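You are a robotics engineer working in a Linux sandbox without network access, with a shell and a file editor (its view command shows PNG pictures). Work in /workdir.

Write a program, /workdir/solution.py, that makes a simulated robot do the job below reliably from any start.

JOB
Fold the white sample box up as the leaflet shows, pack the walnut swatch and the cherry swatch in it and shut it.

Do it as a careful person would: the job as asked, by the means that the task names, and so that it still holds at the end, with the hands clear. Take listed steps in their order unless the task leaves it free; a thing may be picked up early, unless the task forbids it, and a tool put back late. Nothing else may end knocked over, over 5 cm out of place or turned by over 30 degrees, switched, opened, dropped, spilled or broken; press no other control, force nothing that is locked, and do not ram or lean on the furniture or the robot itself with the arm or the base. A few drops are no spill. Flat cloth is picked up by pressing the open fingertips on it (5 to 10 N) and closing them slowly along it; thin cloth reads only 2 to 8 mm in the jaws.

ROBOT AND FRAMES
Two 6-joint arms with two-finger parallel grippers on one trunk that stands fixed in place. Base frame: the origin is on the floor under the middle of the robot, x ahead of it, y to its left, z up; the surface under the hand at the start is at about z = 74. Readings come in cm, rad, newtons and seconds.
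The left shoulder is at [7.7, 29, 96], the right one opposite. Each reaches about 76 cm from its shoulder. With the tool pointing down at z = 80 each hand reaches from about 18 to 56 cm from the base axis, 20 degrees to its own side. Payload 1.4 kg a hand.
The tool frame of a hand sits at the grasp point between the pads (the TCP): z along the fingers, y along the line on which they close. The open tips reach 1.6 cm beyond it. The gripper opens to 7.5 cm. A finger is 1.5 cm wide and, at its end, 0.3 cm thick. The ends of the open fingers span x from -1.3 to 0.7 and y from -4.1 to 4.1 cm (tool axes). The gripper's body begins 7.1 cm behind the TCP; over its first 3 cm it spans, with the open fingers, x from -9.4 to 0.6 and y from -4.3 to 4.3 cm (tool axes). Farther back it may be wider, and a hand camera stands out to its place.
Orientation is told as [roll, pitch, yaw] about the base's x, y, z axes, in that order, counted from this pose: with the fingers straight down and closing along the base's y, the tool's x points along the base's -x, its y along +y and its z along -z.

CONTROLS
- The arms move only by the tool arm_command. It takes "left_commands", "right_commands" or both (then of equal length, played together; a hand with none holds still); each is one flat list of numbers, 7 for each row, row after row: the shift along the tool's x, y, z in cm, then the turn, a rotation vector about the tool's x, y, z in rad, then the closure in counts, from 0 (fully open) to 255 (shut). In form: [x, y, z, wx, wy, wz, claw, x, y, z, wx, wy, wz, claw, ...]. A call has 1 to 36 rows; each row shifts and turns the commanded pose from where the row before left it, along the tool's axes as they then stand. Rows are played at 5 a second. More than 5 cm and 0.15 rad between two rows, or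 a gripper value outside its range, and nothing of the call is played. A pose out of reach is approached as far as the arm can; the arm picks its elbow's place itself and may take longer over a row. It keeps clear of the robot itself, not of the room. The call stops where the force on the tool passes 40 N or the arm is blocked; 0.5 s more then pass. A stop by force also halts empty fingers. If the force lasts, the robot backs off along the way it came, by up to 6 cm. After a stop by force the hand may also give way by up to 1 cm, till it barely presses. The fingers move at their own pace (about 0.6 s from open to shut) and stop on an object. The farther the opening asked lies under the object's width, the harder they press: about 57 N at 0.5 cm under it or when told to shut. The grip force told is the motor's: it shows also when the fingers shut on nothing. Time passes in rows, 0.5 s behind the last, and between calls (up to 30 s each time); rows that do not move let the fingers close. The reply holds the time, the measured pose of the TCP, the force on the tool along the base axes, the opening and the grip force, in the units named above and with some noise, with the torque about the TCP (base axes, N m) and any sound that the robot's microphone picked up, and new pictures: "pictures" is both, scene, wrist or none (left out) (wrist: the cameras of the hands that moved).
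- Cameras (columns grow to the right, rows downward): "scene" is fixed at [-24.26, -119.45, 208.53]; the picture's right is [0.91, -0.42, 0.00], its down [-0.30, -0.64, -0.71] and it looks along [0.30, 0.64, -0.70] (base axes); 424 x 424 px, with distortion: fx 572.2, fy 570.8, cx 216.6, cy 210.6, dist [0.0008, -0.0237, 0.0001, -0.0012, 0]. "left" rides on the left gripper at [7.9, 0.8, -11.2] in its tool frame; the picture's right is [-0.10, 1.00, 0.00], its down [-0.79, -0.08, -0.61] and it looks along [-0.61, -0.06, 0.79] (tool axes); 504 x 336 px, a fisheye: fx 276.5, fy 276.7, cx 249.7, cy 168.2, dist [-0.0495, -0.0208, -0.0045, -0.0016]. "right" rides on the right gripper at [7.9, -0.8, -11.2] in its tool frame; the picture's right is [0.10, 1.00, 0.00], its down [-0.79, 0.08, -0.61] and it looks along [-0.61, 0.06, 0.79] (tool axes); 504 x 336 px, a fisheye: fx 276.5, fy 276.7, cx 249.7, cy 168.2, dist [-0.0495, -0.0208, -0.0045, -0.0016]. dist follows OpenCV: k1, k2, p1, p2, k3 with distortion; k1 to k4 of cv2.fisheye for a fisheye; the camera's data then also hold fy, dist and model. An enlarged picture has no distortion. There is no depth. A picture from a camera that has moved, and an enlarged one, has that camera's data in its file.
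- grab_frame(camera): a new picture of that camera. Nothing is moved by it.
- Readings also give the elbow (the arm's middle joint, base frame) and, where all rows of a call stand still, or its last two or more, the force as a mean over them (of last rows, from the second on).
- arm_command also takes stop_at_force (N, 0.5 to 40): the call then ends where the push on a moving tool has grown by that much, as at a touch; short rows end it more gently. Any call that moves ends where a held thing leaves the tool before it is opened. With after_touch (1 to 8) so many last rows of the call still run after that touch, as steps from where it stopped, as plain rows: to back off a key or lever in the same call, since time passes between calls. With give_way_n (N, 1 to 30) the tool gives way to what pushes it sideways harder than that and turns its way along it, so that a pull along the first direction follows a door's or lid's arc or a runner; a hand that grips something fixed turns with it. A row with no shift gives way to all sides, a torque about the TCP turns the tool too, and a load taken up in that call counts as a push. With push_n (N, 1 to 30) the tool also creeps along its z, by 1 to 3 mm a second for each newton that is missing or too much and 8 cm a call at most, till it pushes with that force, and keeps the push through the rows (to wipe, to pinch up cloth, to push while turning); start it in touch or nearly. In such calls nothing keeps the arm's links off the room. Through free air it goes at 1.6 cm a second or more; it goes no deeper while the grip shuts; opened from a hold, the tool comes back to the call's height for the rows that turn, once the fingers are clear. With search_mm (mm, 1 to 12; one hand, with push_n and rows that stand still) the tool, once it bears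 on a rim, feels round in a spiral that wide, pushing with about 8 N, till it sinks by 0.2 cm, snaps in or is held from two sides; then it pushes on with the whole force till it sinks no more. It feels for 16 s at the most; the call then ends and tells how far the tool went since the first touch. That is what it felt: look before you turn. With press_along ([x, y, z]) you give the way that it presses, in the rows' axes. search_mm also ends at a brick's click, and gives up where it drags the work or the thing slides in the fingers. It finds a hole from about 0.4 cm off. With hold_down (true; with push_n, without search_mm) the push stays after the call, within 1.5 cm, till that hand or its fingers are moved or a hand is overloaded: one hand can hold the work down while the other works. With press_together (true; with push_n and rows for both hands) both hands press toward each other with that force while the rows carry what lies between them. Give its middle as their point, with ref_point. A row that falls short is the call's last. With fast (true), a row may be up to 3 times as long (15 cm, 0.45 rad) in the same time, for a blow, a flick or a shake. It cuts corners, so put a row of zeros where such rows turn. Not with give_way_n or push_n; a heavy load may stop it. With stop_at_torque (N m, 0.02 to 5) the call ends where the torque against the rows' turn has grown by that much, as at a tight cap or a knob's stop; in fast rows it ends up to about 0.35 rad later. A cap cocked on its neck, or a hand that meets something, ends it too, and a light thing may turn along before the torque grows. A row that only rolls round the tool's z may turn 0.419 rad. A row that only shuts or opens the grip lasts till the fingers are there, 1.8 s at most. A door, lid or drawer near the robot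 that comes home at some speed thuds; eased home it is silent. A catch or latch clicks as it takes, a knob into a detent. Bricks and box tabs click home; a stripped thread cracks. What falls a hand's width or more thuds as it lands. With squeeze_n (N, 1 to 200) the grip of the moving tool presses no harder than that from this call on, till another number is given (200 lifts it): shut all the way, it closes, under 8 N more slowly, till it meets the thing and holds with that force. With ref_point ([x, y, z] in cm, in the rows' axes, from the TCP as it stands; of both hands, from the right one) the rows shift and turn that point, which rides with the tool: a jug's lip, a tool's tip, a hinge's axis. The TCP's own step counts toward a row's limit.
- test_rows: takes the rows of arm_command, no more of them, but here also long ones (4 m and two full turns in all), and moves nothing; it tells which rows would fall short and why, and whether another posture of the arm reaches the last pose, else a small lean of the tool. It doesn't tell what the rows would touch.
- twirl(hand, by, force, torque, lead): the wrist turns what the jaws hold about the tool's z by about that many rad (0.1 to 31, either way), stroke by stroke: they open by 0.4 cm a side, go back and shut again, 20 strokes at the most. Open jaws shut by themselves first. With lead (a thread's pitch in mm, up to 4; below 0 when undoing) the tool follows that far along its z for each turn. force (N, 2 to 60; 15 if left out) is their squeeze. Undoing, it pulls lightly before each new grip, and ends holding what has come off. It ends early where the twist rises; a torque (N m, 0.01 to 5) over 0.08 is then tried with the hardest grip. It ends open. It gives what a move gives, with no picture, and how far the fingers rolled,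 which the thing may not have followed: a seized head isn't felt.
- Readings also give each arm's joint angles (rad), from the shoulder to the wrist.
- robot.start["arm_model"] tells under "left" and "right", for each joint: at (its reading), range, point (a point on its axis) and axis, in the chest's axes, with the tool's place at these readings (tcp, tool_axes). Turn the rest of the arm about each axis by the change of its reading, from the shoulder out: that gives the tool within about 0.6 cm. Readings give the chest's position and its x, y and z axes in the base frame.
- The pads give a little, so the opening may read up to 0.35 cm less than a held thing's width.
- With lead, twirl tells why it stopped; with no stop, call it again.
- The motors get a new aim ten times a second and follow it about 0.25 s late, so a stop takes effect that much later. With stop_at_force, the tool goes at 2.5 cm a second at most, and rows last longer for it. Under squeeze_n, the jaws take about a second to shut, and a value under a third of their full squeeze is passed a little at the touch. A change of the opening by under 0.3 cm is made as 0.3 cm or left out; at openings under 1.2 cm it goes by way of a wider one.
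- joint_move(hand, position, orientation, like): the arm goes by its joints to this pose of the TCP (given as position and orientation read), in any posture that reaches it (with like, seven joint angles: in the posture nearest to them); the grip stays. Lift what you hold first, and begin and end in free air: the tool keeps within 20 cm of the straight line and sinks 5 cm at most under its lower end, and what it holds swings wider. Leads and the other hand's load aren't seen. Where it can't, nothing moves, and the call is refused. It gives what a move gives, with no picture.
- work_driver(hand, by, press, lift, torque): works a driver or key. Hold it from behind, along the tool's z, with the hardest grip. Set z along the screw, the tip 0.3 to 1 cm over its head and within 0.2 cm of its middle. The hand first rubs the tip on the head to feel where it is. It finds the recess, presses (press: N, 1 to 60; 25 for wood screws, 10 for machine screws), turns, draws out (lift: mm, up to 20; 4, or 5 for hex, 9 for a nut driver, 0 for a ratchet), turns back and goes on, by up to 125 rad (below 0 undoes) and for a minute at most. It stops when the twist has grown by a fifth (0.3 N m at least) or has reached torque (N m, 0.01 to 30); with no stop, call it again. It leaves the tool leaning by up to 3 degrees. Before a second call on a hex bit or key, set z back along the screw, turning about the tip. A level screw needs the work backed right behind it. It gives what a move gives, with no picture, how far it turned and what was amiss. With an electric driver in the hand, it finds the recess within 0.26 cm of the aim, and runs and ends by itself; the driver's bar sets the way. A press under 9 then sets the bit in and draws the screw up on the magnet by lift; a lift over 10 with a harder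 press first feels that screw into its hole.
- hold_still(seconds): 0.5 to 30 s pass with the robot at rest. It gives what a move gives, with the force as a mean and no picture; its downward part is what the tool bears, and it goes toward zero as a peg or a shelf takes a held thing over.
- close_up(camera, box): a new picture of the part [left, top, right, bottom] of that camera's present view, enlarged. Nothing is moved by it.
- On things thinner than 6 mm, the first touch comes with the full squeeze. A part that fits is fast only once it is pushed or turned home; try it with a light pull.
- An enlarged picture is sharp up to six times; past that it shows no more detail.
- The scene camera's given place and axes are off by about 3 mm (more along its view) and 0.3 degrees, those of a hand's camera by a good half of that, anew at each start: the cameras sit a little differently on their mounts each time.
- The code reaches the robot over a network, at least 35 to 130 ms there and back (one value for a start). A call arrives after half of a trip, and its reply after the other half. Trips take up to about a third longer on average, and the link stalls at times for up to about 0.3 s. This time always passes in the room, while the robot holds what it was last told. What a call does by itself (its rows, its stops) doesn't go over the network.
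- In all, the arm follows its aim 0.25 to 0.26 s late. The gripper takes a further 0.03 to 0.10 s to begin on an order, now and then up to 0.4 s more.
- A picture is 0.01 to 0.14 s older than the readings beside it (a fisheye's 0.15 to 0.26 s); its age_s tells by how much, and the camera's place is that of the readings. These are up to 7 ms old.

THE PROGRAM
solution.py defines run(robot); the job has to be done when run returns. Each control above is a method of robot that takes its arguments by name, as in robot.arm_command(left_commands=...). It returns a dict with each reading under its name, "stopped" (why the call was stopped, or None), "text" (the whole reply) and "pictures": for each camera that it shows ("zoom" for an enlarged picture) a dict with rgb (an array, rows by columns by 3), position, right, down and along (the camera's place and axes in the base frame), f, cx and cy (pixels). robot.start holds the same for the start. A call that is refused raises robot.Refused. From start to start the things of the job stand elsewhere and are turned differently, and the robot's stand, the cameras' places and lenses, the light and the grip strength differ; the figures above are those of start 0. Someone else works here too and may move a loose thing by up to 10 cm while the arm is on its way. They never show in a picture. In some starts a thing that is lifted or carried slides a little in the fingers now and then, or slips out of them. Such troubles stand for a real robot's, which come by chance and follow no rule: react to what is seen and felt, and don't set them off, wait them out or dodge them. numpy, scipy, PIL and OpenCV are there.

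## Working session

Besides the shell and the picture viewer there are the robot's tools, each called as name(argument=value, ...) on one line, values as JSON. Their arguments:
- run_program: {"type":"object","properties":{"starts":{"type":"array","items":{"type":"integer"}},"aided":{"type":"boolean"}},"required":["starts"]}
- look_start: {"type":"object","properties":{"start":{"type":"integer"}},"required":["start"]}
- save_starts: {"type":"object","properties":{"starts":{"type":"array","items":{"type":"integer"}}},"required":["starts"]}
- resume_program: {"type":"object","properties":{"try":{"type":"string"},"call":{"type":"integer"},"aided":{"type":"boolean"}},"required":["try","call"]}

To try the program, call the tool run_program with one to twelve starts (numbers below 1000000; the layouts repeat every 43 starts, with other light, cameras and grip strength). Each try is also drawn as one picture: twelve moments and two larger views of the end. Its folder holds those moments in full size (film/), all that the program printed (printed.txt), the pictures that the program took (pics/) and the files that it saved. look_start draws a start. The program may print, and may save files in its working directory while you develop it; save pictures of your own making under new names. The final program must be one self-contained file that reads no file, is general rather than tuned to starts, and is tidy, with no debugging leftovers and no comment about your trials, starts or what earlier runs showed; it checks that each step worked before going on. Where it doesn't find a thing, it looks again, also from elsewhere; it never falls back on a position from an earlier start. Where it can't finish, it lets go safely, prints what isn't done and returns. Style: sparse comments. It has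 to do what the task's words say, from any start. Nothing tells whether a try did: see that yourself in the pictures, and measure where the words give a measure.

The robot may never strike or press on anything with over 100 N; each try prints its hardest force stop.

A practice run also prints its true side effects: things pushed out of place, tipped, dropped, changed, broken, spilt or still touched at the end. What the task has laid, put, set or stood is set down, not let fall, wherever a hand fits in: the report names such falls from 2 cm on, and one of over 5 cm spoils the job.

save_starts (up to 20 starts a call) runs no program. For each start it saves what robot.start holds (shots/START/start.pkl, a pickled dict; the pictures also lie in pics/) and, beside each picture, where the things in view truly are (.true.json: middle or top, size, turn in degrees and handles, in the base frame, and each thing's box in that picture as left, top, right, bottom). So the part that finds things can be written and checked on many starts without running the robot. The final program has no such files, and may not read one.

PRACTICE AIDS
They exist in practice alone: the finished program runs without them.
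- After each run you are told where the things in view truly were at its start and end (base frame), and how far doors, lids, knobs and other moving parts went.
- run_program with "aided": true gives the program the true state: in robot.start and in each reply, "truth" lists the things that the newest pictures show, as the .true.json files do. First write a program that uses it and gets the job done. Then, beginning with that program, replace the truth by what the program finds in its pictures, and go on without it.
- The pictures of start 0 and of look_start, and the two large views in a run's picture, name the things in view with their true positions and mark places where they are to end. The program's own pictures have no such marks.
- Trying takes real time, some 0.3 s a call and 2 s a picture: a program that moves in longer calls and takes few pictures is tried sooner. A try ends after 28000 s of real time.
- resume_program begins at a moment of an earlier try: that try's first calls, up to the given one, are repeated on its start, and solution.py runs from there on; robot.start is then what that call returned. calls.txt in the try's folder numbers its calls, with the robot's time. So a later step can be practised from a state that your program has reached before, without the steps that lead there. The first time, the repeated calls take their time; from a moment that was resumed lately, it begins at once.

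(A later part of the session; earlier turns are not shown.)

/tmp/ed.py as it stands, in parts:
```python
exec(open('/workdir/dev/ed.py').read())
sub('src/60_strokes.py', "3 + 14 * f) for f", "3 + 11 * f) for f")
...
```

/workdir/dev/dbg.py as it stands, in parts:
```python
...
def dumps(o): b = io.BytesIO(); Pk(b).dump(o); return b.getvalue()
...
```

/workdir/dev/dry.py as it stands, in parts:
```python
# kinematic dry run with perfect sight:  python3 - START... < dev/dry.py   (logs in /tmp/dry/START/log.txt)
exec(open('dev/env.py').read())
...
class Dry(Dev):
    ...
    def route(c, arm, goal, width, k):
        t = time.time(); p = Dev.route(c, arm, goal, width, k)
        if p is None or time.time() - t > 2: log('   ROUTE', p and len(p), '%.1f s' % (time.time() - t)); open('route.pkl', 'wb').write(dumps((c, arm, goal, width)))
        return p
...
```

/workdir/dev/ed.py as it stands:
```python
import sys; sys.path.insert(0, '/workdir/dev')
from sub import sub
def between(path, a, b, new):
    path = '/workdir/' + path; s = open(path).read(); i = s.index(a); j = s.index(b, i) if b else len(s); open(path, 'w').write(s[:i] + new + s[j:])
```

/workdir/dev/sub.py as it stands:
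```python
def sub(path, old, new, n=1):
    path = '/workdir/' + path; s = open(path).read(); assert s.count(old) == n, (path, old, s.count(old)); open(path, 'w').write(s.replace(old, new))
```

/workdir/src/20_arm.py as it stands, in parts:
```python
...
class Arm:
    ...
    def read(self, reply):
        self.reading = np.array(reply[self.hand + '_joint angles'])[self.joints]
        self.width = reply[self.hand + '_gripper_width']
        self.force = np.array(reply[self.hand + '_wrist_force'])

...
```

```bash
cd /workdir && cat src/40_cell.py src/50_plan.py
```

```text
# Moving and looking

TABLE = 74.0
WIDE, NARROW = [20, 0, 484, 335], [90, 0, 410, 20]  # parts of a hand camera's picture


class Cell:
    """The robot with what it knows of the table."""

    def __init__(self, robot):
        self.robot, self.reply = robot, robot.start
        self.arms = {hand: Arm(robot.start, hand) for hand in HANDS}
        self.box = Tracker(TABLE)
        self.things, self.swatches, self.contents, self.top, self.view = {}, [], {}, None, None
        self.clicks, self.doubts = 0, []
        self.random = np.random.default_rng(0)

    @property
    def table(self):
        return self.box.x[2]

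    def inland(self, points):
        """How far points lie within the table's edges; under the robot these cannot be seen."""
        start, _, _, out = self.top
        return (dot(start, out) - np.maximum(points[..., :2], [20, -np.inf]) @ out.T).min(-1)

    def shapes(self):
        """The box as it is believed to be, and as it may be instead."""
        shape = self.box.shape()
        return [shape] + [other for other in map(shape.folded, self.doubts) if other.differs(shape)]

    def other(self, arm):
        return self.arms['right' if arm.hand == 'left' else 'left']

    def take(self, reply):
        self.reply = reply
        self.clicks += sum(line.count('click') for line in reply['text'].splitlines() if line.startswith('heard'))
        for arm in self.arms.values():
            arm.read(reply)

    def rows(self, arm, path, pace):
        """Rows, with the aim after each, for a path of (joint angles, opening or None)."""
        rows, aim, (p, R), claw = [], arm.aim, arm.aim_pose, arm.claw
        for goal, width in path:
            goal, start, first = goal - arm.offset, aim, claw
            last = claw if width is None else 255 * np.clip(1 - width / OPEN, 0, 1)
            ends = [arm.fk(start + f * (goal - start))[:2] for f in np.linspace(0, 1, 5)]
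            length = max(max(norm(b[0] - a[0]) / pace, norm(rvec(a[1].T @ b[1])) / min(0.13, pace / 20))
                         for a, b in zip(ends, ends[1:]))
            n = max(1, int(np.ceil(4 * length)))
            for f in np.arange(1, n + 1) / n:
                aim, claw = start + f * (goal - start), first + f * (last - first)
                to, To = arm.fk(aim)[:2]
                rows.append(([*R.T @ (to - p), *rvec(R.T @ To), round(claw)], aim, (to, To)))
                p, R = to, To
        return rows

    def play(self, paths, pace=4.0, wait=0, **options):
        """Move the arms along their paths together; False if the robot stopped on the way."""
        rows = {arm: self.rows(arm, path, pace) for arm, path in paths.items()}
        n = max(map(len, rows.values())) + wait
        for r in rows.values():
            r += [([0] * 6 + r[-1][0][6:], *r[-1][1:])] * (n - len(r))
        for i in range(0, n, 36):
            commands = {a.hand + '_commands': [float(x) for row in r[i:i + 36] for x in row[0]] for a, r in rows.items()}
            self.take(self.robot.arm_command(**commands, **options))
            for arm, r in rows.items():
                row, arm.aim, arm.aim_pose = r[i:i + 36][-1]
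                arm.claw = row[6]
            if self.reply['stopped'] or 'out of reach' in self.reply['text']:
                slipped = re.search(r'row (\d+).*left the tool', self.reply['text'])
                holds = {arm: [(arm.aim + arm.offset, None)] for arm in self.arms.values() if arm.holding and arm not in rows}
                for arm in self.arms.values() if self.reply['stopped'] else rows:
                    arm.aim, arm.aim_pose, arm.adrift = arm.reading, read_pose(self.reply, arm.hand), True
                if not slipped or any(len(arm.load) for arm in rows) or holds and not self.play(holds, pace=2):
                    return False
                rest = {arm: [(aim + arm.offset, OPEN * (1 - row[6] / 255)) for row, aim, _ in r[i + int(slipped[1]) - 1:]]
                        for arm, r in rows.items()}
                return self.play(rest, pace, **options)
        return True

    def move(self, paths, **options):
        if not self.play(paths, **options):
            raise Trouble('an arm was stopped')

    def resume(self, arm):
        """After a stop the commanded pose is not known exactly; a joint move in free air sets it anew."""
        p, R = arm.aim_pose
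        if arm.adrift or norm(p - read_pose(self.reply, arm.hand)[0]) > 3:
            angles = Rotation.from_matrix(R @ down()).as_euler('xyz')
            with suppress(self.robot.Refused):
                self.take(self.robot.joint_move(hand=arm.hand, position=p.tolist(), orientation=angles.tolist(),
                                                like=list(self.reply[arm.hand + '_joint angles'])))
                arm.adrift = False

    def grip(self, arm, width, wait=2, **options):
        self.move({arm: [(arm.aim + arm.offset, width)]}, wait=wait, **options)

    def room(self, arm, q, width=None, other=None):
        """Clearance of an arm from the robot itself and from the things that stay where they are."""
        balls = arm.balls(q, width)
        gaps = [own_gap(balls), *(block_gap(balls, *block) for block in self.things.values())]
        return np.min(gaps + ([] if other is None else [ball_gap(balls, other)]), 0) - 0.5

    def other_balls(self, arm):
        other = self.other(arm)
        return np.vstack([other.balls(other.q), other.balls(other.aim + other.offset)])

    def route(self, arm, goal, width, caution):
        """A path in joint space whose clearance grows away from its ends by caution cm a rad, or None."""
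        shapes, other, start = self.shapes(), self.other_balls(arm), arm.aim + arm.offset

        def gap(q):
            balls = np.vstack([arm.balls(q, w) for w in {round(arm.width), round(width)}])
            return min(self.room(arm, q, max(width, arm.width), other) + 1, *(shape.gap(balls) for shape in shapes),
                       (balls[:, 2] - balls[:, 3]).min() - self.table)

        ends = [(q, gap(q) - 0.2, min(arm.margin(q) - 0.001, 0.05)) for q in (start, goal)]

        def slack(q):
            if arm.margin(q) < min(m for _, _, m in ends):
                return -1
            return gap(q) - min(2.0, *(g + caution * norm(q - end) for end, g, _ in ends))

        def free(a, b):
            length, gone = norm((b - a) * [55, 55, 45, 28, 24, 12]) + 1e-6, 0
            while gone < length:
                s = slack(a + (b - a) * gone / length)
                if s < 0:
                    return False
                gone += max(0.7, s + 0.7)
            return slack(b) >= 0

        def raised(q, height):
            p, R = arm.fk(q)[:2]
            return arm.ik(p + height * Z, R)

        if free(start, goal):
            return [goal]
        trees = [[(start, None)], [(goal, None)]]
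        seeds = [(k, raised(q, h)) for h in (4, 8, 14) for k, q in enumerate((start, goal))]
        for i in range(250):
            k, q = seeds[i] if i < len(seeds) else (i % 2, None)
            if q is None:
                q = start + self.random.random() * (goal - start) + self.random.normal(0, 0.15 + i / 600, 6)
            near = min(trees[k], key=lambda n: norm(n[0] - q))
            if not free(near[0], q):
                continue
            trees[k].append((q, near))
            across = min(trees[1 - k], key=lambda n: norm(n[0] - q))
            if free(q, across[0]):
                halves = [[], []]
                for half, node in ((halves[k], trees[k][-1]), (halves[1 - k], across)):
                    while node:
                        half.append(node[0])
                        node = node[1]
                path, short = halves[0][::-1] + halves[1], []
                while len(path) > 1:
                    j = next(j for j in range(len(path) - 1, 0, -1) if j == 1 or free(path[0], path[j]))
                    path = path[j:]
                    short.append(path[0])
                return short
        return None

    def travel(self, arm, goal, width=None, wait=1):
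        for caution in (4, 1.5, 0):
            if path := self.route(arm, goal, arm.width if width is None else width, caution):
                break
        else:
            raise Trouble(f'no free way for the {arm.hand} arm')
        self.move({arm: [(q, width) for q in path]}, wait=wait)
        self.resume(arm)
        arm.sag = 0

    def snap(self, arm, box=WIDE):
        other = self.other(arm)
        picture = self.robot.close_up(camera=arm.hand, box=box)['pictures']['zoom']
        view = View(picture, other.balls(other.q)[len(HAND):])
        p, R = read_pose(self.reply, arm.hand)
        view.arm, view.q, view.mount = arm, arm.q - arm.offset, (R.T @ (view.eye - p), R.T @ view.M)
        self.box.place(view, self.box.x)
        return view

    def adopt(self, box):
        self.box = box
        for swatch, place in self.contents.items():
            swatch.pose = box.pose + turn(Z, box.pose[2]) @ place
            self.things[swatch] = swatch.block
        for arm in self.arms.values():
            own = box.x[box.own(arm)]
            arm.offset = own[:6] + own[6:12]


# Planning

BARE, FAIR, GOOD, AMPLE = 0.1, 0.45, 1.1, 1.5  # merits of a plan, about its least clearance
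OUTLINE = CORNERS + [42, 44, 49, 50, 53, 54, 55, 57]
FEET = [('base', u, v) for u in (-8, 8) for v in (-7, 7)] + [('lid', u, v) for u in (-6, 6) for v in (15, 25)]


def card_room(steps, shapes, touched):
    """Clearance of the hand from the table and from the raised panels; its fingers may meet the touched ones."""
    balls = hand_at(steps.tcp, steps.R, steps.width)
    room = (balls[..., 2] - balls[..., 3] - shapes[0].t[0, 2])[..., HAND[:, 2] < -2].min((1, 2)) * 2
    for k, shape in shapes.items():
        here, flat = balls[:, k % balls.shape[1]], shape.flat()
        room = np.minimum(room, np.minimum(shape.gap(here[:, ~FINGERS], flat),
                                           shape.gap(here[:, FINGERS], flat + list(touched)) + 0.5))
    return room


def apart(worker, helpers, firm):
    """Gap between a working arm and each helping one; a rough pass leaves the likeliest for a fine one."""
    rough = ball_gap(helpers[0][:, OUTLINE], worker[0, 1::3][:, OUTLINE].reshape(-1, 4))
    near, gaps = np.argsort(-np.minimum(rough - 1.5, firm) - 0.01 * rough)[:20], np.full(len(rough), -1.0)
    gaps[near] = np.min([ball_gap(b[near], a[::-2].reshape(-1, 4)) for a, b in zip(worker, helpers)], 0) - 0.8
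    return gaps


class Task:
    """The ways of doing one stroke. stroke(shape, *option) gives its steps and the creases' angles at each.

    The other hand does the helper's task meanwhile, and comes nearest at that task's step numbered nearest.
    """

    def __init__(self, shape, stroke, options, touched=(), liking=lambda *option: 0, helper=None, nearest=0):
        self.stroke, self.options, self.helper, self.nearest = stroke, list(options), helper, nearest
        strokes = [stroke(shape, *option) for option in self.options]
        shapes = {k: shape.folded(folds) for k, (_, folds) in enumerate(strokes[0]) if folds is not None}
        self.steps = Step(*(np.array([[step[i] for step, _ in s] for s in strokes], float) for i in range(6)))
        self.room = card_room(self.steps, shapes, touched)
        self.liking = np.array([liking(*option) for option in self.options], float)
        if helper:
            room = card_room(Step(*(a[:, :1] for a in helper.steps)), shapes, ())
            helper.room = np.minimum(helper.room, room)

    def way(self, shape, option):
        return [step for step, _ in self.stroke(shape, *option)]


Plan = namedtuple('Plan', 'merit arm option help')


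class Planner(Cell):

    def rate(self, arm, task, R=np.eye(3), t=ZERO):
        """The ways that this arm can take, their merits, and its balls as they stand and as they are commanded."""
        good = np.flatnonzero(task.room > 0)
        steps = Step(*(a[good] for a in task.steps)).moved(R, t)
        q, aim = arm.solve(steps)
        merit = np.minimum(task.room[good], 10 * np.minimum(arm.margin(q), arm.margin(aim)).min(1) - 0.3)
        good, q, aim, width, merit = (a[merit > 0] for a in (good, q, aim, steps.width, merit))
        (p, R), (to, To) = arm.fk(q)[:2], arm.fk(aim)[:2]
        twist = np.arccos(np.minimum((np.sum(R * To, (2, 3)) - 1) / 2, 1))
        strain = np.maximum(norm(to - p, axis=2) / 11.5, twist / 0.35)
        balls = np.stack([arm.balls(q, width), arm.balls(aim, width)])
        room = [8 * (1 - strain), own_gap(balls).min(0) - 0.5]
        room += [block_gap(balls[0], *block) - 0.3 for block in self.things.values()]
        return good, np.minimum(np.min(room, (0, 2), initial=AMPLE), merit), balls

    def plan(self, task, R=np.eye(3), t=ZERO, least=0, enough=np.inf):
        """The best way to do a task, were the box first moved by (R, t)."""
        best, score, helper = Plan(-1, None, None, None), -np.inf, task.helper
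        for arm in self.arms.values():
            good, merit, balls = self.rate(arm, task, R, t)
            if helper and merit.max(initial=0) > least:
                ways, firm, bodies = self.rate(self.other(arm), helper, R, t)
                if not len(ways):
                    continue
            for i in np.argsort(-worth(merit, task.liking[good]))[:16]:
                value, liking, option = merit[i], task.liking[good[i]], None
                if value > least and worth(value, liking) > score and helper:
                    both = np.minimum(firm, apart(balls[:, i], bodies[:, :, helper.nearest], firm))
                    j = np.argmax(worth(both, helper.liking[ways]))
                    value, option = min(value, both[j]), helper.options[ways[j]]
                if value > least and worth(value, liking) > score:
                    best, score = Plan(value, arm, task.options[good[i]], option), worth(value, liking)
                if best.merit > enough:
                    return best
        return best

    def stands(self, shape, R, t):
        """Room that the box would have on the table, were it moved by (R, t)."""
        feet = np.array([shape.at(*foot) for foot in FEET if foot[0] in shape.flat()]) @ R.T + t
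        rim = with_radii(shape.edge(RIM, 0 * RIM)[0] @ R.T + t, 0)
        blocks = [PLATFORM] + [block for thing, block in self.things.items() if thing not in self.contents]
        return min(self.inland(feet).min(), *(block_gap(rim, *block) for block in blocks))

    def ease(self, tasks, least, R=np.eye(3), t=ZERO, enough=GOOD):
        """The merit of the hardest of these tasks, or 0 if it is below least."""
        for task in tasks:
            enough = min(enough, self.plan(task, R, t, least, enough).merit)
            if enough < least:
                return 0
        return enough

    def sure_ease(self, tasks, least, centre, way, angle):
        """As ease, for a move of the box that may end a little off."""
        merit = self.ease(tasks, least, *motion(centre, way, angle))
        for x, y, slip in ((1, 1, -3.5), (1, -1, 3.5), (-1, 1, 3.5), (-1, -1, -3.5)):
            if merit > max(least, 0.35):
                merit = 0.35 + self.ease(tasks, max(least - 0.35, BARE), *motion(centre, way + [x, y, 0], angle + slip),
                                         merit - 0.35)
        return merit * (merit > least)

    def best_move(self, lines):
        """A small shift and turn of the box that brings the first line of tasks well within reach, and more if it can."""
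        shape, (*_, yaw), best, score = self.box.shape(), self.box.pose, None, -np.inf
        centre, least = shape.t[0], min(self.stands(shape, np.eye(3), ZERO) - 0.3, 0.8)
        bonus = 0.5 * (len(lines) > 1)
        turns = (np.arange(-45, 76, 15) - yaw + 180) % 360 - 180 if 'lid' in shape.flat() else [0]
        moves = [(np.array([x, y, centre[2]]) - centre, angle)
                 for x, y, angle in product(np.arange(25, 50, 2.), np.arange(-22, 23, 4.), turns)]
        for cost, way, angle in sorted(((norm(w) / 25 + abs(a) / 50, w, a) for w, a in moves), key=lambda m: m[0]):
            if bonus - cost < score:
                break
            if settled(way, angle) or any(self.stands(shape, *motion(centre, f * way, f * angle)) < room
                                          for f, room in ((1, 1.5), (0.75, least), (0.5, least), (0.25, least))):
                continue
            if merit := self.sure_ease(lines[0], max(BARE, GOOD + (score + cost - bonus) / 2.5), centre, way, angle):
                R, t = motion(centre, way, angle)
                value = 2.5 * (merit - GOOD) - cost + 0.5 * any(self.ease(line, 0.7, R, t, 0.7) for line in lines[1:])
                if value > score:
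                    best, score = (way, angle), value
        if best is None:
            raise Trouble('there is no place for the box where both hands reach it')
        return best


def settled(way, angle):
    return norm(way) < 1 and abs(angle) < 3.5


def worth(merit, liking):
    return merit + liking + 3 * np.minimum(merit - 0.6, 0)


def motion(centre, way, angle):
    R = turn(Z, angle)
    return R, centre + way - R @ centre
```

```bash
cd /workdir && cat src/60_strokes.py src/65_tasks.py
```

```text
# Strokes: each gives a list of (step, creases' angles there)

MOMENT = 17.0  # N cm that it takes to bend a long crease
WALL = 4.72
LENGTH = {'side': WALL, 'inner': 4.34, 'tuck': 3.87, 'wing': 3.9}
PRESSING = {True: ((146, 8, 243), (152, 13, 248), (158, 17, 253), (164, 21, 257), (168, 25, 261)),
            False: ((152, 6, 239), (163, 7, 248), (172, 9, 257), (175, 12, 260))}  # angle, force, its direction


class Across:
    """A hand set across a crease of the base, its inner finger towards the base."""
    INNER, OUTER = -1, 1

    def __init__(self, shape, name, along, body, pitch):
        i = NAMES.index(name)
        R, t = shape.R[PARENT[i]], shape.t[PARENT[i]]
        self.origin = R @ (CREASE[i] + along * np.abs(HINGE[i])) + t
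        self.out, self.axis, self.up = R @ WAY[i], R @ HINGE[i], R[:, 2]
        yaw = bearing(self.axis * body)
        self.R = down(yaw, pitch, yaw)
        self.spread = np.sign(self.out @ self.R[:, 1]) * V / 2
        self.tip = lowest(self.R)

    def ray(self, degrees):
        return np.cos(rad(degrees)) * self.out + np.sin(rad(degrees)) * self.up

    def on(self, r, degrees, off=CARD / 2):
        """A point on the outer face of the flap."""
        return self.origin + r * self.ray(degrees) + off * self.ray(degrees - 90)

    def step(self, finger, at, width, roll=0, force=ZERO, torque=ZERO):
        return Step(at, turn(self.axis, roll) @ self.R, self.tip + finger * width * self.spread, width, force, torque)


def nip(shape, name, along, body, pitch):
    """One finger pins the crease while the other grips the flat flap's edge, and the hand rolls."""
    hand, length = Across(shape, name, along, body, pitch), LENGTH[name.split()[-1]]
    at, width = hand.on(-0.6, 0, -CARD), length + 1.5
    steps = [hand.step(hand.INNER, at + height * Z, width, -2.5) for height in (2.5, 0.7, 0)]
    steps.append(hand.step(hand.INNER, at, width, -2.5, -23 * Z, -4 * width * hand.axis))
    for roll in np.linspace(6, 37, 5):
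        steps.append(hand.step(hand.INNER, at, length + 0.4, roll, -22 * Z, MOMENT * hand.axis))
    steps += [hand.step(hand.INNER, at, width + 0.3, 30, -8 * Z), hand.step(hand.INNER, at + 0.5 * Z, OPEN, 15),
              hand.step(hand.INNER, at + 4 * Z, OPEN, 0)]
    return [(step, {}) for step in steps]


def sweep(shape, name, limit, along, body, pitch, leans):
    """The outer finger's pad carries a slightly raised flap up and over, and presses it down."""
    hand, first, kind = Across(shape, name, along, body, pitch), shape.angle(name), name.split()[-1]
    length, moment = LENGTH[kind], MOMENT * (0.88 if kind == 'side' else 0.82)
    depth = np.clip(length * np.sin(rad(first)) - 0.2, 0.6, 1.4)

    def posture(degrees):
        return np.interp(degrees, [30, 80], [5, 3]), -np.interp(degrees, [30, 110], leans)

    def carrying(degrees, load, away=0.0):
        width, roll = posture(degrees)
        if degrees < 90 + roll:
            at, r = hand.on(length, degrees) - depth * hand.ray(90 + roll), length
        else:
            at, r = hand.on(length - 1.3, degrees), length - 1.3
        grip = np.interp(degrees, [25, 65], [4, 0]) * (load > 0)
        force = load * moment / r * hand.ray(degrees + 90) - grip * hand.ray(degrees)
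        return hand.step(hand.OUTER, at + away * hand.out, width, roll, force), {name: degrees}

    before, after = carrying(first, 0, 1.2), carrying(min(65, 0.45 * limit), 0, 0.6)
    steps = [(before[0].raised(2.5), before[1]), before, carrying(first, 0, -0.2), carrying(first, 0.2)]
    top = min(limit, 141)
    steps += [carrying(first + f * (top - first), min(1, 0.4 + 3 * f)) for f in np.linspace(0, 1, 10)[1:]]
    for degrees, press, way in PRESSING[kind == 'side']:
        if degrees <= limit:
            steps.append((hand.step(hand.OUTER, hand.on(length - 1.0, degrees), *posture(degrees), press * hand.ray(way)),
                          {name: degrees}))
    return steps + [carrying(top - 1, 0.3), carrying(top - 36, 0.3), after, (after[0].raised(4), after[1])]


def press(shape, spot, force, width, yaw, lean, towards):
    """The fingertips hold the card down; the directions are counted from the box's u."""
    own = bearing(shape.R[0, :, 0])
    R = down(own + yaw, lean, own + towards)
    return [(Step(shape.at(*spot, CARD), R, lowest(R), width, -force * Z), {})]


def drag(shape, way, angle, spot, force, width, yaw, pitch):
    """The fingertips press on the card and take it along."""
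    first, centre = press(shape, spot, force, width, yaw, pitch, yaw)[0][0], shape.t[0]
    steps = [first.moved(*motion(centre, f * way, f * angle))
             for f in np.linspace(0, 1, 2 + int(max(norm(way) / 4, abs(angle) / 10)))]
    return [(first, {})] + [(step._replace(force=step.force + 0.4 * force * unit(step.at - before.at)), None)
                            for before, step in zip(steps, steps[1:])]


def gaze(shape, target, distance, yaw, lean):
    """The hand's camera looks at a point, past the fingers."""
    return [(Step(target, down(yaw, lean, yaw), np.array([6, 0, distance - 11.2])), {})]


def fold_ear(shape, name, body, lean):
    """One fingertip sweeps an ear round to its side wall. The hand turns so that no slanted flank of the finger
    meets the ear's top edge, which would push the wall over instead. Last it sets the wall upright again."""
    i = NAMES.index(name)
    side, first = NAMES[PARENT[i]], -42 if shape.angle(name) < 10 else min(shape.angle(name), 70) - 25
    way, inwards = shape.R[0] @ WAY[i], -shape.R[0] @ WAY[PARENT[i]]
    origin, sense = shape.at('base', CREASE[PARENT[i], 0], CREASE[i, 1], 1.4), cross(way, inwards)[2]
    slant = WALL * np.cos(rad(min(shape.angle(side), 88)))

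    def finger(degrees, off, push=0.0, r=4.3):
        ray, ahead = (np.cos(a) * way + np.sin(a) * inwards for a in rad([degrees, degrees + 90]))
        turned = np.interp(degrees, [-45, 0, 90, 165], [-10, 25, 55, 90] if body > 0 else [0, 40, 45, 0])
        width = np.interp(degrees, [0, 90], [6.5, 3.5])
        R = down(bearing(body * way) + sense * turned, lean, bearing(-way))
        step = Step(origin + r * ray - off * ahead, R, TIP - sense * body * width / 2 * V, width, push * ahead)
        return step, {name: degrees, side: 86}

    def wall(outside, height, push=0.0):
        R, at = down(bearing(body * way), lean, bearing(-way)), origin - 2 * way - outside * inwards + height * Z
        return Step(at, R, TIP - sense * body * 2.5 * V, 5.0, push * inwards), {name: 90, side: 86}

    before, after = finger(first, slant + 1.6), finger(125, 1.2)
    steps = [finger(first + f * (152 - first), 0.5, 1.7) for f in (0.12, 0.3, 0.53, 0.7, 0.86, 1)]
    steps += [finger(175, 0.5, 2.0, 3.9), finger(150, 0.8), after, (after[0].raised(5), after[1])]
    steps += [wall(2.2, 5), wall(2.2, 2), wall(0.1, 2, 2.0), wall(1.5, 2), wall(1.5, 5.5)]
    return [(before[0].raised(5), before[1]), before, *steps]


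def on_inner(shape, along, front, top, inner, inset):
    """A point on the outer face of the inner wall, the way into that face, and the creases' angles."""
    folds = {'front': front, 'top': top, 'inner': inner}
    folded = shape.folded(folds)
    return folded.at('inner', along, -17.88 + inset, 0), folded.axes('inner')[:, 2], folds


def raise_front(shape, along, body, pitch):
    """The outer pad carries the front flap up, stands it against the ears and bends its top over."""
    hand, lean, width = Across(shape, 'front', along, body, pitch), 25, 4.5
    first = np.array([shape.angle(name) for name in ('front', 'top', 'inner')])
    depth = np.clip((on_inner(shape, along, *first, 0)[0][2] - shape.t[0, 2]) / np.cos(rad(lean)), 0.3, 1.3)

    def carrying(angles, push, grip=0.0, away=0.0):
        at, into, folds = on_inner(shape, along, *angles, np.interp(sum(angles), [65, 65.1, 120], [0, 1.2, 2.5]))
        outwards = hand.ray(sum(angles))
        if sum(angles) < 90 - lean:
            outwards = unit(at - hand.origin)
            at, into = at - depth * hand.ray(90 - lean), cross(hand.axis, outwards)
        return hand.step(hand.OUTER, at + away * hand.out, width, -lean, push * into - grip * outwards), folds

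    before, after, bent = carrying(first, 0, away=1.2), carrying((48, 38, first[2]), 0, away=0.6), first[1:] + [7, 11]
    steps = [(before[0].raised(2.5), before[1]), before, carrying(first, 0, away=-0.2)]
    steps += [carrying((first[0] + f * (90 - first[0]), *bent), 2.4, grip)
              for f, grip in ((0.08, 2.5), (0.2, 2), (0.35, 1), (0.55, 1), (0.78, 1), (1, 1))]
    steps += [carrying((94, top, first[2] + 18), 7.0, -2.0) for top in (25, 50, 72)]
    return steps + [carrying((80, 50, bent[1]), 1.5), carrying((62, 40, first[2]), 0.5), after, (after[0].raised(3), after[1])]


def curled(shape):
    return shape.angle('top') + shape.angle('inner') > 88


def roll_front(shape, along, body, pitch):
    """The inner finger rolls the flap over the ears and down; the outer one follows and backs the front wall.
    A flap that is curled already is first stood up by the outer finger."""
    hand = Across(shape, 'front', along, body, pitch)
    first = [shape.angle(name) for name in ('front', 'top', 'inner')]

    def rolling(front, top, inner, push, off, width=6.0, lean=15, back=0.0):
        at, into, folds = on_inner(shape, along, front, top, inner, 1.2)
        return hand.step(hand.INNER, at - off * into, width, -lean, push * into - back * hand.out), folds

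    def standing(f, push, away=0.0):
        front = first[0] + f * (92 - first[0])
        at = hand.on(WALL, front) - np.clip(WALL * np.sin(rad(front)) - 0.4, 0.3, 1.3) * hand.ray(max(front, 65))
        return hand.step(hand.OUTER, at + away * hand.out, OPEN, -25, push * hand.ray(front + 90)), {'front': front}

    if curled(shape):
        steps = [standing(0, 0, 1.6), standing(0.1, 1), standing(0.4, 2.5), standing(0.7, 3), standing(1, 4)]
    else:
        steps = [rolling(*first, 0, 1.6), rolling(70, first[1] + 5, first[2] + 3, 1.5, 0.3), rolling(88, 48, 22, 3, 0.2),
                 rolling(94, 60, 29, 5, 0.1, 5.5), rolling(93, 74, 33, 5.5, 0, 4.6, 15, 2)]
    steps = [(steps[0][0].raised(3), steps[0][1]), *steps]
    steps += [rolling(93, 86, 37, 6, 0, 4.2, 12, 5), rolling(93, 90, 50, 6, 0, 3.6, 8, 7)]
    folds = {'front': 90, 'top': 90, 'inner': 70}
    low = [hand.step(hand.OUTER, hand.on(r, 90), width, -lean, -press * Z - 2 * hand.out)
           for r, width, lean, press in ((1.4, 3.5, 3, 9), (0.2, 3.3, 0, 12), (0.3, 3.3, 0, 0))]
    shut = hand.step(0, hand.on(0.75, 90, -0.4), 1.0)
    return steps + [(step, folds) for step in (*low, shut, shut._replace(width=3.5), shut._replace(width=3.5).raised(6))]


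def lock_front(shape, along, body, pitch):
    """A light pinch works the tabs down into their slots, and a push on the wall's top drives them home."""
    hand = Across(shape, 'front', along, body, pitch)
    pinch = [hand.step(0, hand.on(r, 90, -0.4), width, 0, -push * Z) for r, width, push in
             ((7, 3.5, 0), (1.3, 3.5, 0), (1.3, 1, 0), (1.3, 1, 14), (1.3, 1, 1), (1.3, 3.5, 1), (7, 3.5, 0))]
    drive = [hand.step(0, hand.on(r, 90, -0.6), 0.0, 0, -push * Z)
             for r, push in ((6.5, 0), (5.65, 0), (4.95, 5), (4.95, 12), (4.95, 20), (4.95, 28), (4.95, 0), (8.5, 0))]
    return [(step, {}) for step in pinch + drive]


def on_lid(shape, lid, back=None):
    """The blank with its lid swung to an angle, the back wall leading, and the creases' angles."""
    back = min(max(lid - 9, lid * 0.6), 90) if back is None else back
    folds = {'back': back, 'lid': lid - back}
    return shape.folded(folds), folds


def lift_lid(shape, wing, body, lean):
    """A light pinch on a wing, which pivots between the pads, lifts the lid off the table."""
    v = shape.R[0, :, 1]

    def carrying(degrees, push=0.0, width=0.0, away=0.0):
        folded, folds = on_lid(shape, degrees)
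        R = down(bearing(body * v), np.interp(degrees, [20, 58], [0, lean]), bearing(v))
        at = folded.at(wing, np.sign(CREASE[NAMES.index(wing), 0]) * 11.0, 20.5) - away * R[:, 2]
        return Step(at, R, TIP, width, push * folded.axes('lid')[:, 2]), folds

    steps = [carrying(0, 0, 3.5, 4), carrying(0, 0, 3.5), carrying(0)]
    steps += [carrying(degrees, min(degrees / 25, 1.3)) for degrees in (10, 26, 42, 58)]
    return steps + [carrying(42, 0.5), carrying(26), carrying(26, 0, 3.5), carrying(26, 0, 3.5, 4.5)]


def swing_lid(shape, along, yaw, lean, home):
    """Shut fingers get under the lid's end and swing it up until the back wall stands. On its way home they carry
    it on till the other hand takes it over, back the box up from behind, and last press the lid down.
    A lid that has been bent before is pushed next to its crease, or its wings would catch on the back ears."""
    v, back, bent = shape.R[0, :, 1], shape.angle('back'), shape.angle('lid') > 28
    first = back + shape.angle('lid')

    def carrying(degrees, push, away=0.0):
        wall = np.interp(degrees, [first, max(first + 1, 148)], [back, 90]) if bent or degrees == first else None
        folded, folds = on_lid(shape, degrees, wall)
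        R = down(bearing(v) + yaw, np.interp(degrees - 40 * bent, [50, 110], [lean, 30]), bearing(-v))
        flank = rad(max(degrees, 103 - lean))
        inwards, ahead = -np.cos(flank) * v - np.sin(flank) * Z, np.cos(flank) * Z - np.sin(flank) * v
        deep = np.interp(degrees, [149, 156], [13.7, 7.5]) if bent else np.interp(degrees, [105, 150], [3.3, 7.5])
        at = folded.at('lid', along, 28.2, 0) + deep * inwards - 0.35 * ahead
        return Step(at + away * v, R, TIP, 0.0, push * min(12 / (15.3 - deep), 2.6) * folded.axes('lid')[:, 2]), folds

    before = carrying(first, 0, 3.5)
    steps = [(carrying(first, 0, 5.5)[0].raised(2.5), before[1]), before]
    if not home:
        steps += [carrying(first + f * (102 - first), min(3 * f, 1.2)) for f in np.linspace(0, 1, 7)]
        after = carrying(36, 0, 4)
        return steps + [carrying(80, 0.5), carrying(55, 0), after, (after[0].raised(5), after[1])]
    steps += [carrying(first + f * (156 - first), min(3 * f, 1.2)) for f in np.linspace(0, 1, 9)]
    last, folds = steps[-1]
    behind = [Step(shape.at('base', along, at, z), last.R, TIP, 0.0)
              for at, z in ((6, 11), (10.5, 8), (9.8, 3.5), (8.5, 3.5), (4.5, 8), (3, 6.3), (3, 5.6))]
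    behind.append(behind[-1]._replace(force=-17 * Z - 2.5 * v))
    return steps + [(step, folds) for step in (last.raised(2), *behind[:4])] + [(step, None) for step in behind[4:]]


def tuck_in(shape, along, body, pitch):
    """The outer pad holds the lid down by its tuck, bends the tuck in over the front wall and goes down with it
    behind the wall. It is drawn out when the other hand presses on the lid."""
    hand, u = Across(shape, 'front', along, body, pitch), shape.R[0, :, 0]
    lid, first = shape.angle('lid'), shape.angle('tuck')

    def carrying(lid, tuck, moment=0.0, away=0.0, press=0.0, lean=14):
        folds = {'back': 90, 'lid': lid, 'tuck': tuck}
        folded = shape.folded(folds)
        at = folded.at('tuck', along, 28.13 + 2.6, 0)
        levers = [cross(u, at - folded.at(name, along, CREASE[NAMES.index(name), 1])) for name in ('lid', 'tuck')]
        force = np.linalg.solve([*levers, u], [11, moment, 0]) - press * Z if moment else ZERO
        return hand.step(hand.OUTER, at - away * folded.axes('tuck')[:, 2], OPEN, -lean, force), folds

    steps = [(hand.step(hand.OUTER, shape.at('base', along, v, z), 0.0, -35), {'back': 45, 'lid': 0})
             for v, z in ((-10.5, 7), (-9.6, 2.2), (-8.7, 2.2), (-14, 7), (-13, 13))]
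    steps += [carrying(lid, first, away=3), carrying(lid, first, away=1), carrying(lid + 2, first + 2, 2)]
    steps += [carrying(69, first + 6, 3)]
    steps += [carrying(69 + 2 * f, first + 6 + f * (102 - first), 3 + 11 * f) for f in (0.12, 0.3, 0.5, 0.7, 0.88, 1)]
    steps += [carrying(74.5, 108, 14, lean=17), carrying(79, 109, 14, lean=20), carrying(83, 110, 13, press=1, lean=21)]
    deep, folds = steps[-1]
    out = [deep._replace(at=deep.at + far * hand.ray(65), force=pull * Z) for far, pull in ((0, -1), (1.2, 4), (2.5, 2), (7, 0))]
    return steps + [(step, folds) for step in out]


def press_lid(shape, along, body, pitch):
    """Shut fingers press the lid down till it lies flush."""
    hand = Across(shape, 'front', along, body, pitch)
    first = min(shape.angle('back') + shape.angle('lid') - 90, 88)

    def top(lid, push=0.0, height=0.0):
        folds = {'back': 90, 'lid': lid}
        return hand.step(0, shape.folded(folds).at('lid', along, 26.3, 0) + height * Z, 0.0, -14, -push * Z), folds

    steps = [top(first, 0, 3), top(first, 0, 0.8)]
    steps += [top(first + f * (90 - first), push) for f, push in ((0.5, 3), (1, 3), (1, 4.5), (1, 6), (1, 8), (1, 10), (1, 12), (1, 15))]
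    return steps + [top(90), top(90, 0, 5)]


def grasp(pose, floor, above, opening, body, along, lean, towards):
    """The hand comes down on a swatch, with a finger beside each of its long sides."""
    R = down(pose[2] + body, lean, pose[2] + body + towards)
    at = np.array([*pose[:2], floor + 0.35 + opening / 2 * abs(R[2, 1])]) + along * heading(pose[2] + body)
    return [Step(at + 0.9 * R[:, 2] * [1, 1, 0] + height * Z, R, lowest(R), opening) for height in (above, 2.2, 0)]


def carry(shape, swatch, goal, body, flip, along, lean):
    steps = grasp(swatch.pose, swatch.floor, 6.5, 7.2, body, along, *lean) + grasp(*goal, 5.8, flip, along, *lean)
    return [(step, {}) for step in steps]


# Tasks: each stroke with the ways in which it may be done

ALONG = {'inner': (-2.4, -1.2, 0, 1.2, 2.4), 'side': (-5.5, -3, 0, 3, 5.5), 'wing': (19.3, 21, 22.8, 24.5),
         'tuck': (-5.5, -3, 0, 3, 5.5)}
PITCHES = (-28, -14, 0, 14, 28)
FRONT, LID = ['front', 'top', 'inner'], ['back', 'lid', 'tuck']
SIDES, WINGS = ['far side', 'near side'], ['near wing', 'far wing']
EARS = ['near back ear', 'far back ear', 'near front ear', 'far front ear']


def upright(spot, force, width, yaw, lean, towards):
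    return 0.5 * np.cos(rad(lean))


def pressing(shape, spots, force):
    """A hand holds the card down with both fingertips."""
    ways = product(spots, range(0, 360, 30), (-40, *PITCHES))
    task = Task(shape, press, [(spot, force, OPEN, yaw, pitch, yaw) for spot, yaw, pitch in ways], liking=upright)
    task.room -= 0.7
    return task


def leaning(shape, spots, force, towards):
    """A hand holds the card down with shut fingers while it leans out of the other one's way."""
    ways = product(spots, [force], [0.0], range(0, 360, 45), (20, 35), (towards - 35, towards, towards + 35))
    return Task(shape, press, ways, liking=upright)


def nipping(shape, name):
    along = ALONG[name.split()[-1]]
    return Task(shape, nip, product([name], along, (1, -1), PITCHES), [name],
                lambda name, at, body, pitch: -abs(pitch) / 40 - abs(at - np.mean(along)) / 50)


def sweeping(shape, name, limit):
    kind, out = name.split()[-1], WAY[NAMES.index(name), 0]
    spots, force = {'side': ([('base', out * u, v) for u in (-5, -1.5) for v in (-6, -3, 0, 3, 6)], 25),
                    'wing': ([('lid', out * u, v) for u in (-5, -1.5) for v in (17, 19.5, 22, 25)], 20),
                    'tuck': ([('lid', u, v) for u in (-4.5, 0, 4.5) for v in (16, 18)], 20)}[kind]
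    ways = product([name], [limit], ALONG[kind], (1, -1), PITCHES, ((12, 12), (12, 32), (24, 24)))
    return Task(shape, sweep, ways, [name], lambda *way: -abs(way[4]) / 50 - way[5][0] / 200, pressing(shape, spots, force))


def turning_in(shape, name):
    end, side = WAY[NAMES.index(name), 1], BLANK[name][0]
    ways = [(name, 1, lean) for lean in (5, 15, 24)] + [(name, -1, lean) for lean in (26, 30, 34)]
    return Task(shape, fold_ear, ways, [name, side], lambda name, body, lean: 0.2 * body - abs(lean - 20) / 100,
                pressing(shape, [('base', u, -end * v) for u in (-4, 0, 4) for v in (2, 6, 10)], 16))


def fronting(shape, stroke):
    return Task(shape, stroke, product((-2.2, 0, 2.2), (1, -1), PITCHES), FRONT + EARS[2:],
                lambda along, body, pitch: -abs(pitch) / 60 - abs(along) / 20,
                leaning(shape, [('base', 0, v) for v in (3, 5.5)], 25, -90))


def in_base(shape):
    return leaning(shape, [('base', u, v) for u in (-4, 0, 4) for v in (-2, 1.5)], 14, 90)


def lifting(shape):
    return Task(shape, lift_lid, product(WINGS, (1, -1), (0, 8, 16)), WINGS, helper=in_base(shape))


def swinging(shape, home):
    helper = in_base(shape)
    if home:
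        helper = Task(shape.folded({'back': 90, 'lid': 62}), tuck_in, product((-3, 0, 3), (1, -1), PITCHES), FRONT + LID,
                      lambda along, body, pitch: -abs(pitch) / 40 - abs(along) / 10, nearest=5)
    return Task(shape, swing_lid, product((-3, 0, 3), range(-90, 91, 30), (48, 55), [home]), LID,
                lambda along, yaw, lean, home: lean / 50 - abs(along) / 20, helper)


def locking(shape):
    return Task(shape, lock_front, product((-2.2, 0, 2.2), (1, -1), PITCHES), FRONT + EARS[2:],
                lambda along, body, pitch: -abs(pitch - 10) / 40 - abs(along) / 10)


def closing(shape):
    return Task(shape, press_lid, product((-3, 0, 3), (1, -1), PITCHES), FRONT + LID,
                lambda along, body, pitch: -abs(pitch) / 40 - abs(along) / 10)


def carrying(shape, swatch, goals):
    """Goals are (pose, height of the floor, height of the approach), the best first."""
    leans = [(0, 0), *product((12, 24, 36), [0]), (12, 180), (24, 180), *product((10,), (-90, 90)),
             *product((18,), (-135, -45, 45, 135))]

    def liking(swatch, goal, body, flip, along, lean):
        rank = [goal is other for other in goals].index(True)
        return -lean[0] / 40 - abs(lean[0] * np.sin(rad(lean[1]))) / 15 - abs(along) / 5 - rank / 20
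    return Task(shape, carry, product([swatch], goals, (0, 180), (0, 180), (0, -2.5, 2.5), leans), liking=liking)
```

```bash
cd /workdir && pkill -f "python3.13 - 38" ; python3 - <<'E'
exec(open('/workdir/dev/ed.py').read())
sub('dev/dry.py', "; open('route.pkl', 'wb').write(dumps((c, arm, goal, width)))", "")
E
export OMP_NUM_THREADS=1 OPENBLAS_NUM_THREADS=1
nohup sh -c 'python3 - 38 3 30 32 34 36 < dev/dry.py' > /tmp/d1.txt 2>&1 &
sleep 1; ps aux | grep "python3.13 - " | head -5; cd /workdir;  cat src/70_hands.py src/78_move.py
```

```text
agent    14301  0.0  0.0   4324  2660 ?        S    21:09   0:00 grep python3.13 - 
# Carrying strokes out

class Hands(Planner):

    def go(self, arm, steps, **options):
        self.move({arm: arm.path(steps)}, **options)

    def go_shut(self, arm, steps, **options):
        """The fingers squeeze what they hold, whatever the steps' openings."""
        self.go(arm, [step._replace(width=0.0) for step in steps], **options)

    def near(self, arm, step, within=0.2):
        """Go to a step close by in free air, and learn how the arm sags there."""
        for _ in range(4):
            self.go(arm, [step], wait=1)
            arm.sag += np.clip(arm.solve(step)[0] - arm.q, -0.02, 0.02)
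            self.trace(arm, step, step.at - arm.where(step.point))  # DEV
            if norm(arm.where(step.point) - step.at) < within:
                break

    def reach(self, arm, step, wait=1):
        """Bring a hand to a step through free air; the other hand makes way if it has to."""
        q, other = arm.solve(step)[0], self.other(arm)
        way = np.linspace(arm.q, q, 8)
        if not other.holding and ball_gap(arm.balls(way, step.width), self.other_balls(arm)).min() < 2:
            self.park(other)
        self.travel(arm, q, None if len(arm.load) else step.width, wait)

    def park(self, arm):
        q = arm.ik(np.array([29, 42 * arm.side, 91.0]), down(0))
        if norm(q - arm.q) > 0.1:
            self.travel(arm, q, wait=0)

    def let_go(self, *arms):
        paths = {}
        for arm in arms:
            if arm.holding:
                step, arm.holding = arm.holding._replace(at=arm.where(arm.holding.point)), None
                paths[arm] = [(arm.solve(step.raised(height))[0], None) for height in (0, 0, 2.5)]
        if paths:
            self.play(paths, pace=3)

    def withdraw(self):
        """Let go of everything where it is, setting a carried thing down first, and lift both hands."""
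        for arm in sorted(self.arms.values(), key=lambda arm: -arm.where()[2]):
            here = Step(arm.where(), arm.fk(arm.q)[1], TIP, min(arm.width + 1, OPEN))
            if len(arm.load) and arm.width > 1:
                here = here._replace(at=np.array([*here.at[:2], self.table + 0.3]))
                self.play({arm: [(arm.solve(here)[0], None)]}, pace=1.5, wait=1)
                here = here._replace(at=arm.where())
            arm.holding, arm.load = None, arm.load[:0]
            self.play({arm: [(arm.solve(here)[0], None), (arm.solve(here)[0], here.width)]}, wait=2, squeeze_n=200)
            if here.at[2] < self.table + 9:
                self.play({arm: [(arm.solve(here.raised(self.table + 10 - here.at[2]))[0], None)]}, pace=2, wait=1)
            self.resume(arm)

    def follow(self, strokes, gain=0.7, pace=2.5, tries=1):
        """Take steps one by one, adding to their loads what the last ones turned out to lack.
        With more tries, a step is repeated till the card has given way."""
        extra = {arm: 0 for arm in strokes}
        for steps in zip(*strokes.values()):
            for _ in range(tries):
                self.move({arm: arm.path([step], extra[arm]) for arm, step in zip(strokes, steps)}, pace=pace)
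                short = []
                for arm, step in zip(strokes, steps):
                    lag = step.at - arm.where(step.point)
                    self.trace(arm, step, lag)  # DEV
                    short.append(lag @ unit(step.force))
                    if step.force[2] < -6 and lag[2] < 0.5:
                        step = step._replace(at=step.at - lag[2] * Z)
                    extra[arm] = 0.7 * extra[arm] + gain * (arm.solve(step)[0] - arm.q)
                    strain = norm(arm.fk(arm.q + extra[arm])[0] - arm.fk(arm.q)[0])
                    extra[arm] *= 4 / max(strain, 4)
                if short[0] < 0.45:
                    break
            if short[0] > 2.2:
                raise Trouble('the card does not give way')


# Moving the box and the swatches

class Mover(Eyes):

    def hold(self, arm, step):
        self.reach(arm, step.raised(2.5), wait=2)
        self.confirm(arm)
        self.press(arm, step)

    def press(self, arm, step):
        self.near(arm, step.raised(0.7), 0.4)
        arm.holding = step
        self.go(arm, [step.raised(0), step], pace=2)

    def draggers(self, way, angle):
        """For each hand that is needed, the steps that shift the box, and turn it if two hands can."""
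        shape = self.box.shape()
        spots = [(name, u, v) for name, v in (('base', -4), ('base', 0), ('base', 4), ('front', -10.5), ('inner', -15.5),
                                              ('lid', 16), ('lid', 23)) for u in (-5, 0, 5) if name in shape.flat()]

        def ways(share, turned, force, width):
            task = Task(shape, drag, product([share * way], [turned], spots, [force], [width], range(-120, 121, 30),
                                             (-14, 0, 14, 28, 40)))
            for arm in self.arms.values():
                good, merit, balls = self.rate(arm, task)
                merit = np.where(merit > 0.2, merit - 0.3 * (1 + task.steps.R[good, 0, 2, 2]), -1)
                yield [(merit[i], arm, task.way(shape, task.options[good[i]]), balls[1, i])
                       for i in np.argsort(-merit)[:150] if merit[i] > 0]

        for share in () if settled(ZERO, angle) else (1, 0.6, 0.3):
            left, right = ways(share, share * angle, 8, 0.0)
            pairs = [(min(a[0], b[0], 1) + min(span, 30) / 20, a, b) for a, b in product(left, right)
                     if (span := norm(a[2][0].at - b[2][0].at)) > 16]
            for _, a, b in sorted(pairs, key=lambda pair: -pair[0])[:600]:
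                if min(map(ball_gap, a[3], b[3])) > 1.5:
                    return {a[1]: a[2], b[1]: b[2]}
        for share in (1, 0.6, 0.3):
            singles = sum(ways(share, 0, 9, 5.0), [])
            if singles:
                _, arm, steps, _ = max(singles, key=lambda way: way[0] - 0.03 * norm(way[2][0].at - shape.at('base', 0, 5)))
                return {arm: steps}
        raise Trouble('the box is out of reach')

    def slide(self, way, angle):
        """Drag the box; returns a hand that is above it."""
        strokes, centre = self.draggers(way, angle), self.box.shape().t[0]
        for arm, steps in strokes.items():
            if len(strokes) == 1:
                self.park(self.other(arm))
            self.hold(arm, steps[0])
        try:
            self.follow({arm: steps[1:] for arm, steps in strokes.items()}, pace=1)
        finally:
            before = np.array([steps[0].at for steps in strokes.values()])
            after = np.array([arm.where(steps[0].point) for arm, steps in strokes.items()])
            angle = (bearing(after[-1] - after[0]) - bearing(before[-1] - before[0]) + 180) % 360 - 180
            way = after.mean(0) + turn(Z, angle) @ (centre - before.mean(0)) - centre
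            self.box.x[[0, 1, 5]] += 0.85 * np.array([*way[:2], rad(angle)])
            self.box.may_have_moved(0.5 + 0.07 * norm(way), 3)
        for arm, steps in strokes.items():
            arm.holding = steps[-1]
        self.let_go(*strokes)
        return arm

    def relocate(self, lines):
        way, angle = self.best_move(lines)
        goal = self.box.pose + [*way[:2], angle]
        self.trace_move(goal)  # DEV
        for _ in range(8):
            x, y, angle = goal - self.box.pose
            if settled([x, y], angle):
                break
            self.locate(self.slide(np.array([x, y, 0]), angle))

    def vacant(self, pose, swatch):
        """Room that a swatch would have on the table."""
        balls = with_radii(swatch_border(pose, self.table), 0)
        return min(self.inland(balls).min(), self.box.shape().gap(balls),
                   *(block_gap(balls, *block) for thing, block in self.things.items() if thing is not swatch))

    def nudge(self, swatch):
        """Drag a swatch that cannot be gripped where it lies to where it can."""
        top = Shape(np.eye(3), np.array([*swatch.pose[:2], swatch.floor + SWATCH[2] - CARD]), np.zeros(len(NAMES)))
        least = min(self.vacant(swatch.pose, swatch) - 0.2, 1.5)
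        ways = [7 * heading(degrees) for degrees in range(0, 360, 20)]
        ways = [way for way in ways if all(self.vacant(swatch.pose + f * way, swatch) > least for f in (0.5, 1))]
        task = Task(top, drag, product(ways or [ZERO], [0], [('base', 0, 0)], [7], [2.0], range(-90, 91, 30), (*PITCHES, 40)),
                    liking=lambda way, *rest: -norm((swatch.pose + way)[:2] - [40, -25]) / 3)
        plan = self.plan(task)
        if not ways or plan.merit < BARE:
            raise Trouble('a swatch is out of reach')
        steps = task.way(top, plan.option)
        self.reach(plan.arm, steps[0].raised(2.5))
        self.press(plan.arm, steps[0])
        self.follow({plan.arm: steps[1:]}, pace=1)
        self.let_go(plan.arm)
        return steps[-1].at[:2]

    def carry(self, swatch, goals, least):
        """Carry a swatch to the best of the goals (pose, floor, height of the approach); returns where it went."""
        shape = self.box.shape()
        task = carrying(shape, swatch, goals)
        merit, arm, option, _ = self.plan(task)
        if merit < least:
            return self.nudge(swatch)
        self.park(self.other(arm))
        self.reach(arm, task.way(shape, option)[0], wait=2)
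        self.look(arm)
        seen = self.spot(self.view, swatch.pose, 4, swatch.floor)
        turned = seen and (seen.pose[2] - swatch.pose[2] + 90) % 180 - 90
        if not seen or norm(seen.pose[:2] - swatch.pose[:2]) > 2.5 or abs(turned) > 12:
            return swatch.pose[:2]
        seen.pose[2] = swatch.pose[2] + turned
        _, over, pick, above, close, put = task.way(shape, (seen, *option[1:]))
        self.near(arm, over)
        self.go(arm, [pick, pick._replace(force=-3 * Z)], pace=2, wait=1)
        self.grip(arm, 0, wait=0, squeeze_n=30)
        if abs(arm.width - SWATCH[1] + 0.15) > 0.45:
            raise Trouble('a swatch was missed')
        middles = seen.block[0] + np.multiply.outer([-4.6, -2.3, 0, 2.3, 4.6], heading(seen.pose[2]))
        arm.load = with_radii((middles - pick.tcp) @ pick.R, SWATCH[2] / 2)
        self.go_shut(arm, [over], pace=2)
        self.reach(arm, above)
        self.near(arm, close._replace(width=0.0))
        self.go_shut(arm, [put, put._replace(force=-4 * Z)], pace=2, wait=1)
        arm.load = arm.load[:0]
        self.go(arm, [put, put], wait=1, squeeze_n=200)
        self.go(arm, [put.raised(7)], pace=3, wait=2)
        self.look(arm)
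        pose, floor, _ = option[1]
        if seen := self.spot(self.view, pose, 3, floor):
            self.note(seen)
        return pose[:2]

    def deliver(self, goals):
        """Carry the swatches, walnut first, as long as goals(swatch) names places for one."""
        for attempt in range(12):
            left = [swatch for swatch in self.swatches if goals(swatch)]
            if not left:
                return
            swatch = min(left, key=lambda swatch: swatch.shade)
            places, place = goals(swatch), swatch.pose[:2]
            self.forget(swatch)
            try:
                place = self.carry(swatch, places, max(FAIR - 0.07 * attempt, BARE))
            except (Trouble, self.robot.Refused) as trouble:
                self.trace_trouble(trouble)  # DEV
                place = next((arm.where()[:2] for arm in self.arms.values() if len(arm.load)), place)
                self.withdraw()
            self.find_swatches(first=[place])
        raise Trouble('a swatch could not be carried')

    def aside(self, swatch):
        """Places that are more out of the box's way than where a swatch lies."""
        edge = swatch_border(swatch.pose, 0)[:, 1].max()
        poses = [np.array([x, y, 0]) for x, y in product(range(30, 55, 2), (-37, -34, -31, -28, -22, -14)) if y < edge - 6]
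        poses = sorted((pose for pose in poses if edge > -25 and self.vacant(pose, swatch) > 1.8),
                       key=lambda pose: pose[1] + abs(pose[0] - 50) / 3)
        return [(pose, self.table, 3.5) for pose in poses[:3] + poses[3::len(poses) // 3 + 1]]

    def packed(self, swatch):
        shape = self.box.shape()
        u, v, _ = ((swatch_border(swatch.pose, 0) - shape.t[0]) @ shape.R[0]).T
        return np.abs(u).max() < 9 and -6.8 < v.min() and v.max() < 8.4

    def inside(self, swatch):
        """The free places in the box for a swatch that is not packed."""
        shape, (other,) = self.box.shape(), (other for other in self.swatches if other is not swatch)
        taken = (other.pose[:2] - shape.t[0, :2]) @ shape.R[0, :2, 0]
        places = -np.sign(taken) * np.array([3.9, 4.3, 3.5]) if self.packed(other) else (3.9, -3.9)
        poses = [np.array([*shape.at('base', u, 1.0)[:2], self.box.pose[2] + 90]) for u in places]
        return [] if self.packed(swatch) else [(pose, self.table + CARD, 7) for pose in poses]

    def pack(self):
        self.review()
        self.deliver(self.inside)
        self.contents = {swatch: (swatch.pose - self.box.pose) @ turn(Z, self.box.pose[2]) for swatch in self.swatches}
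```

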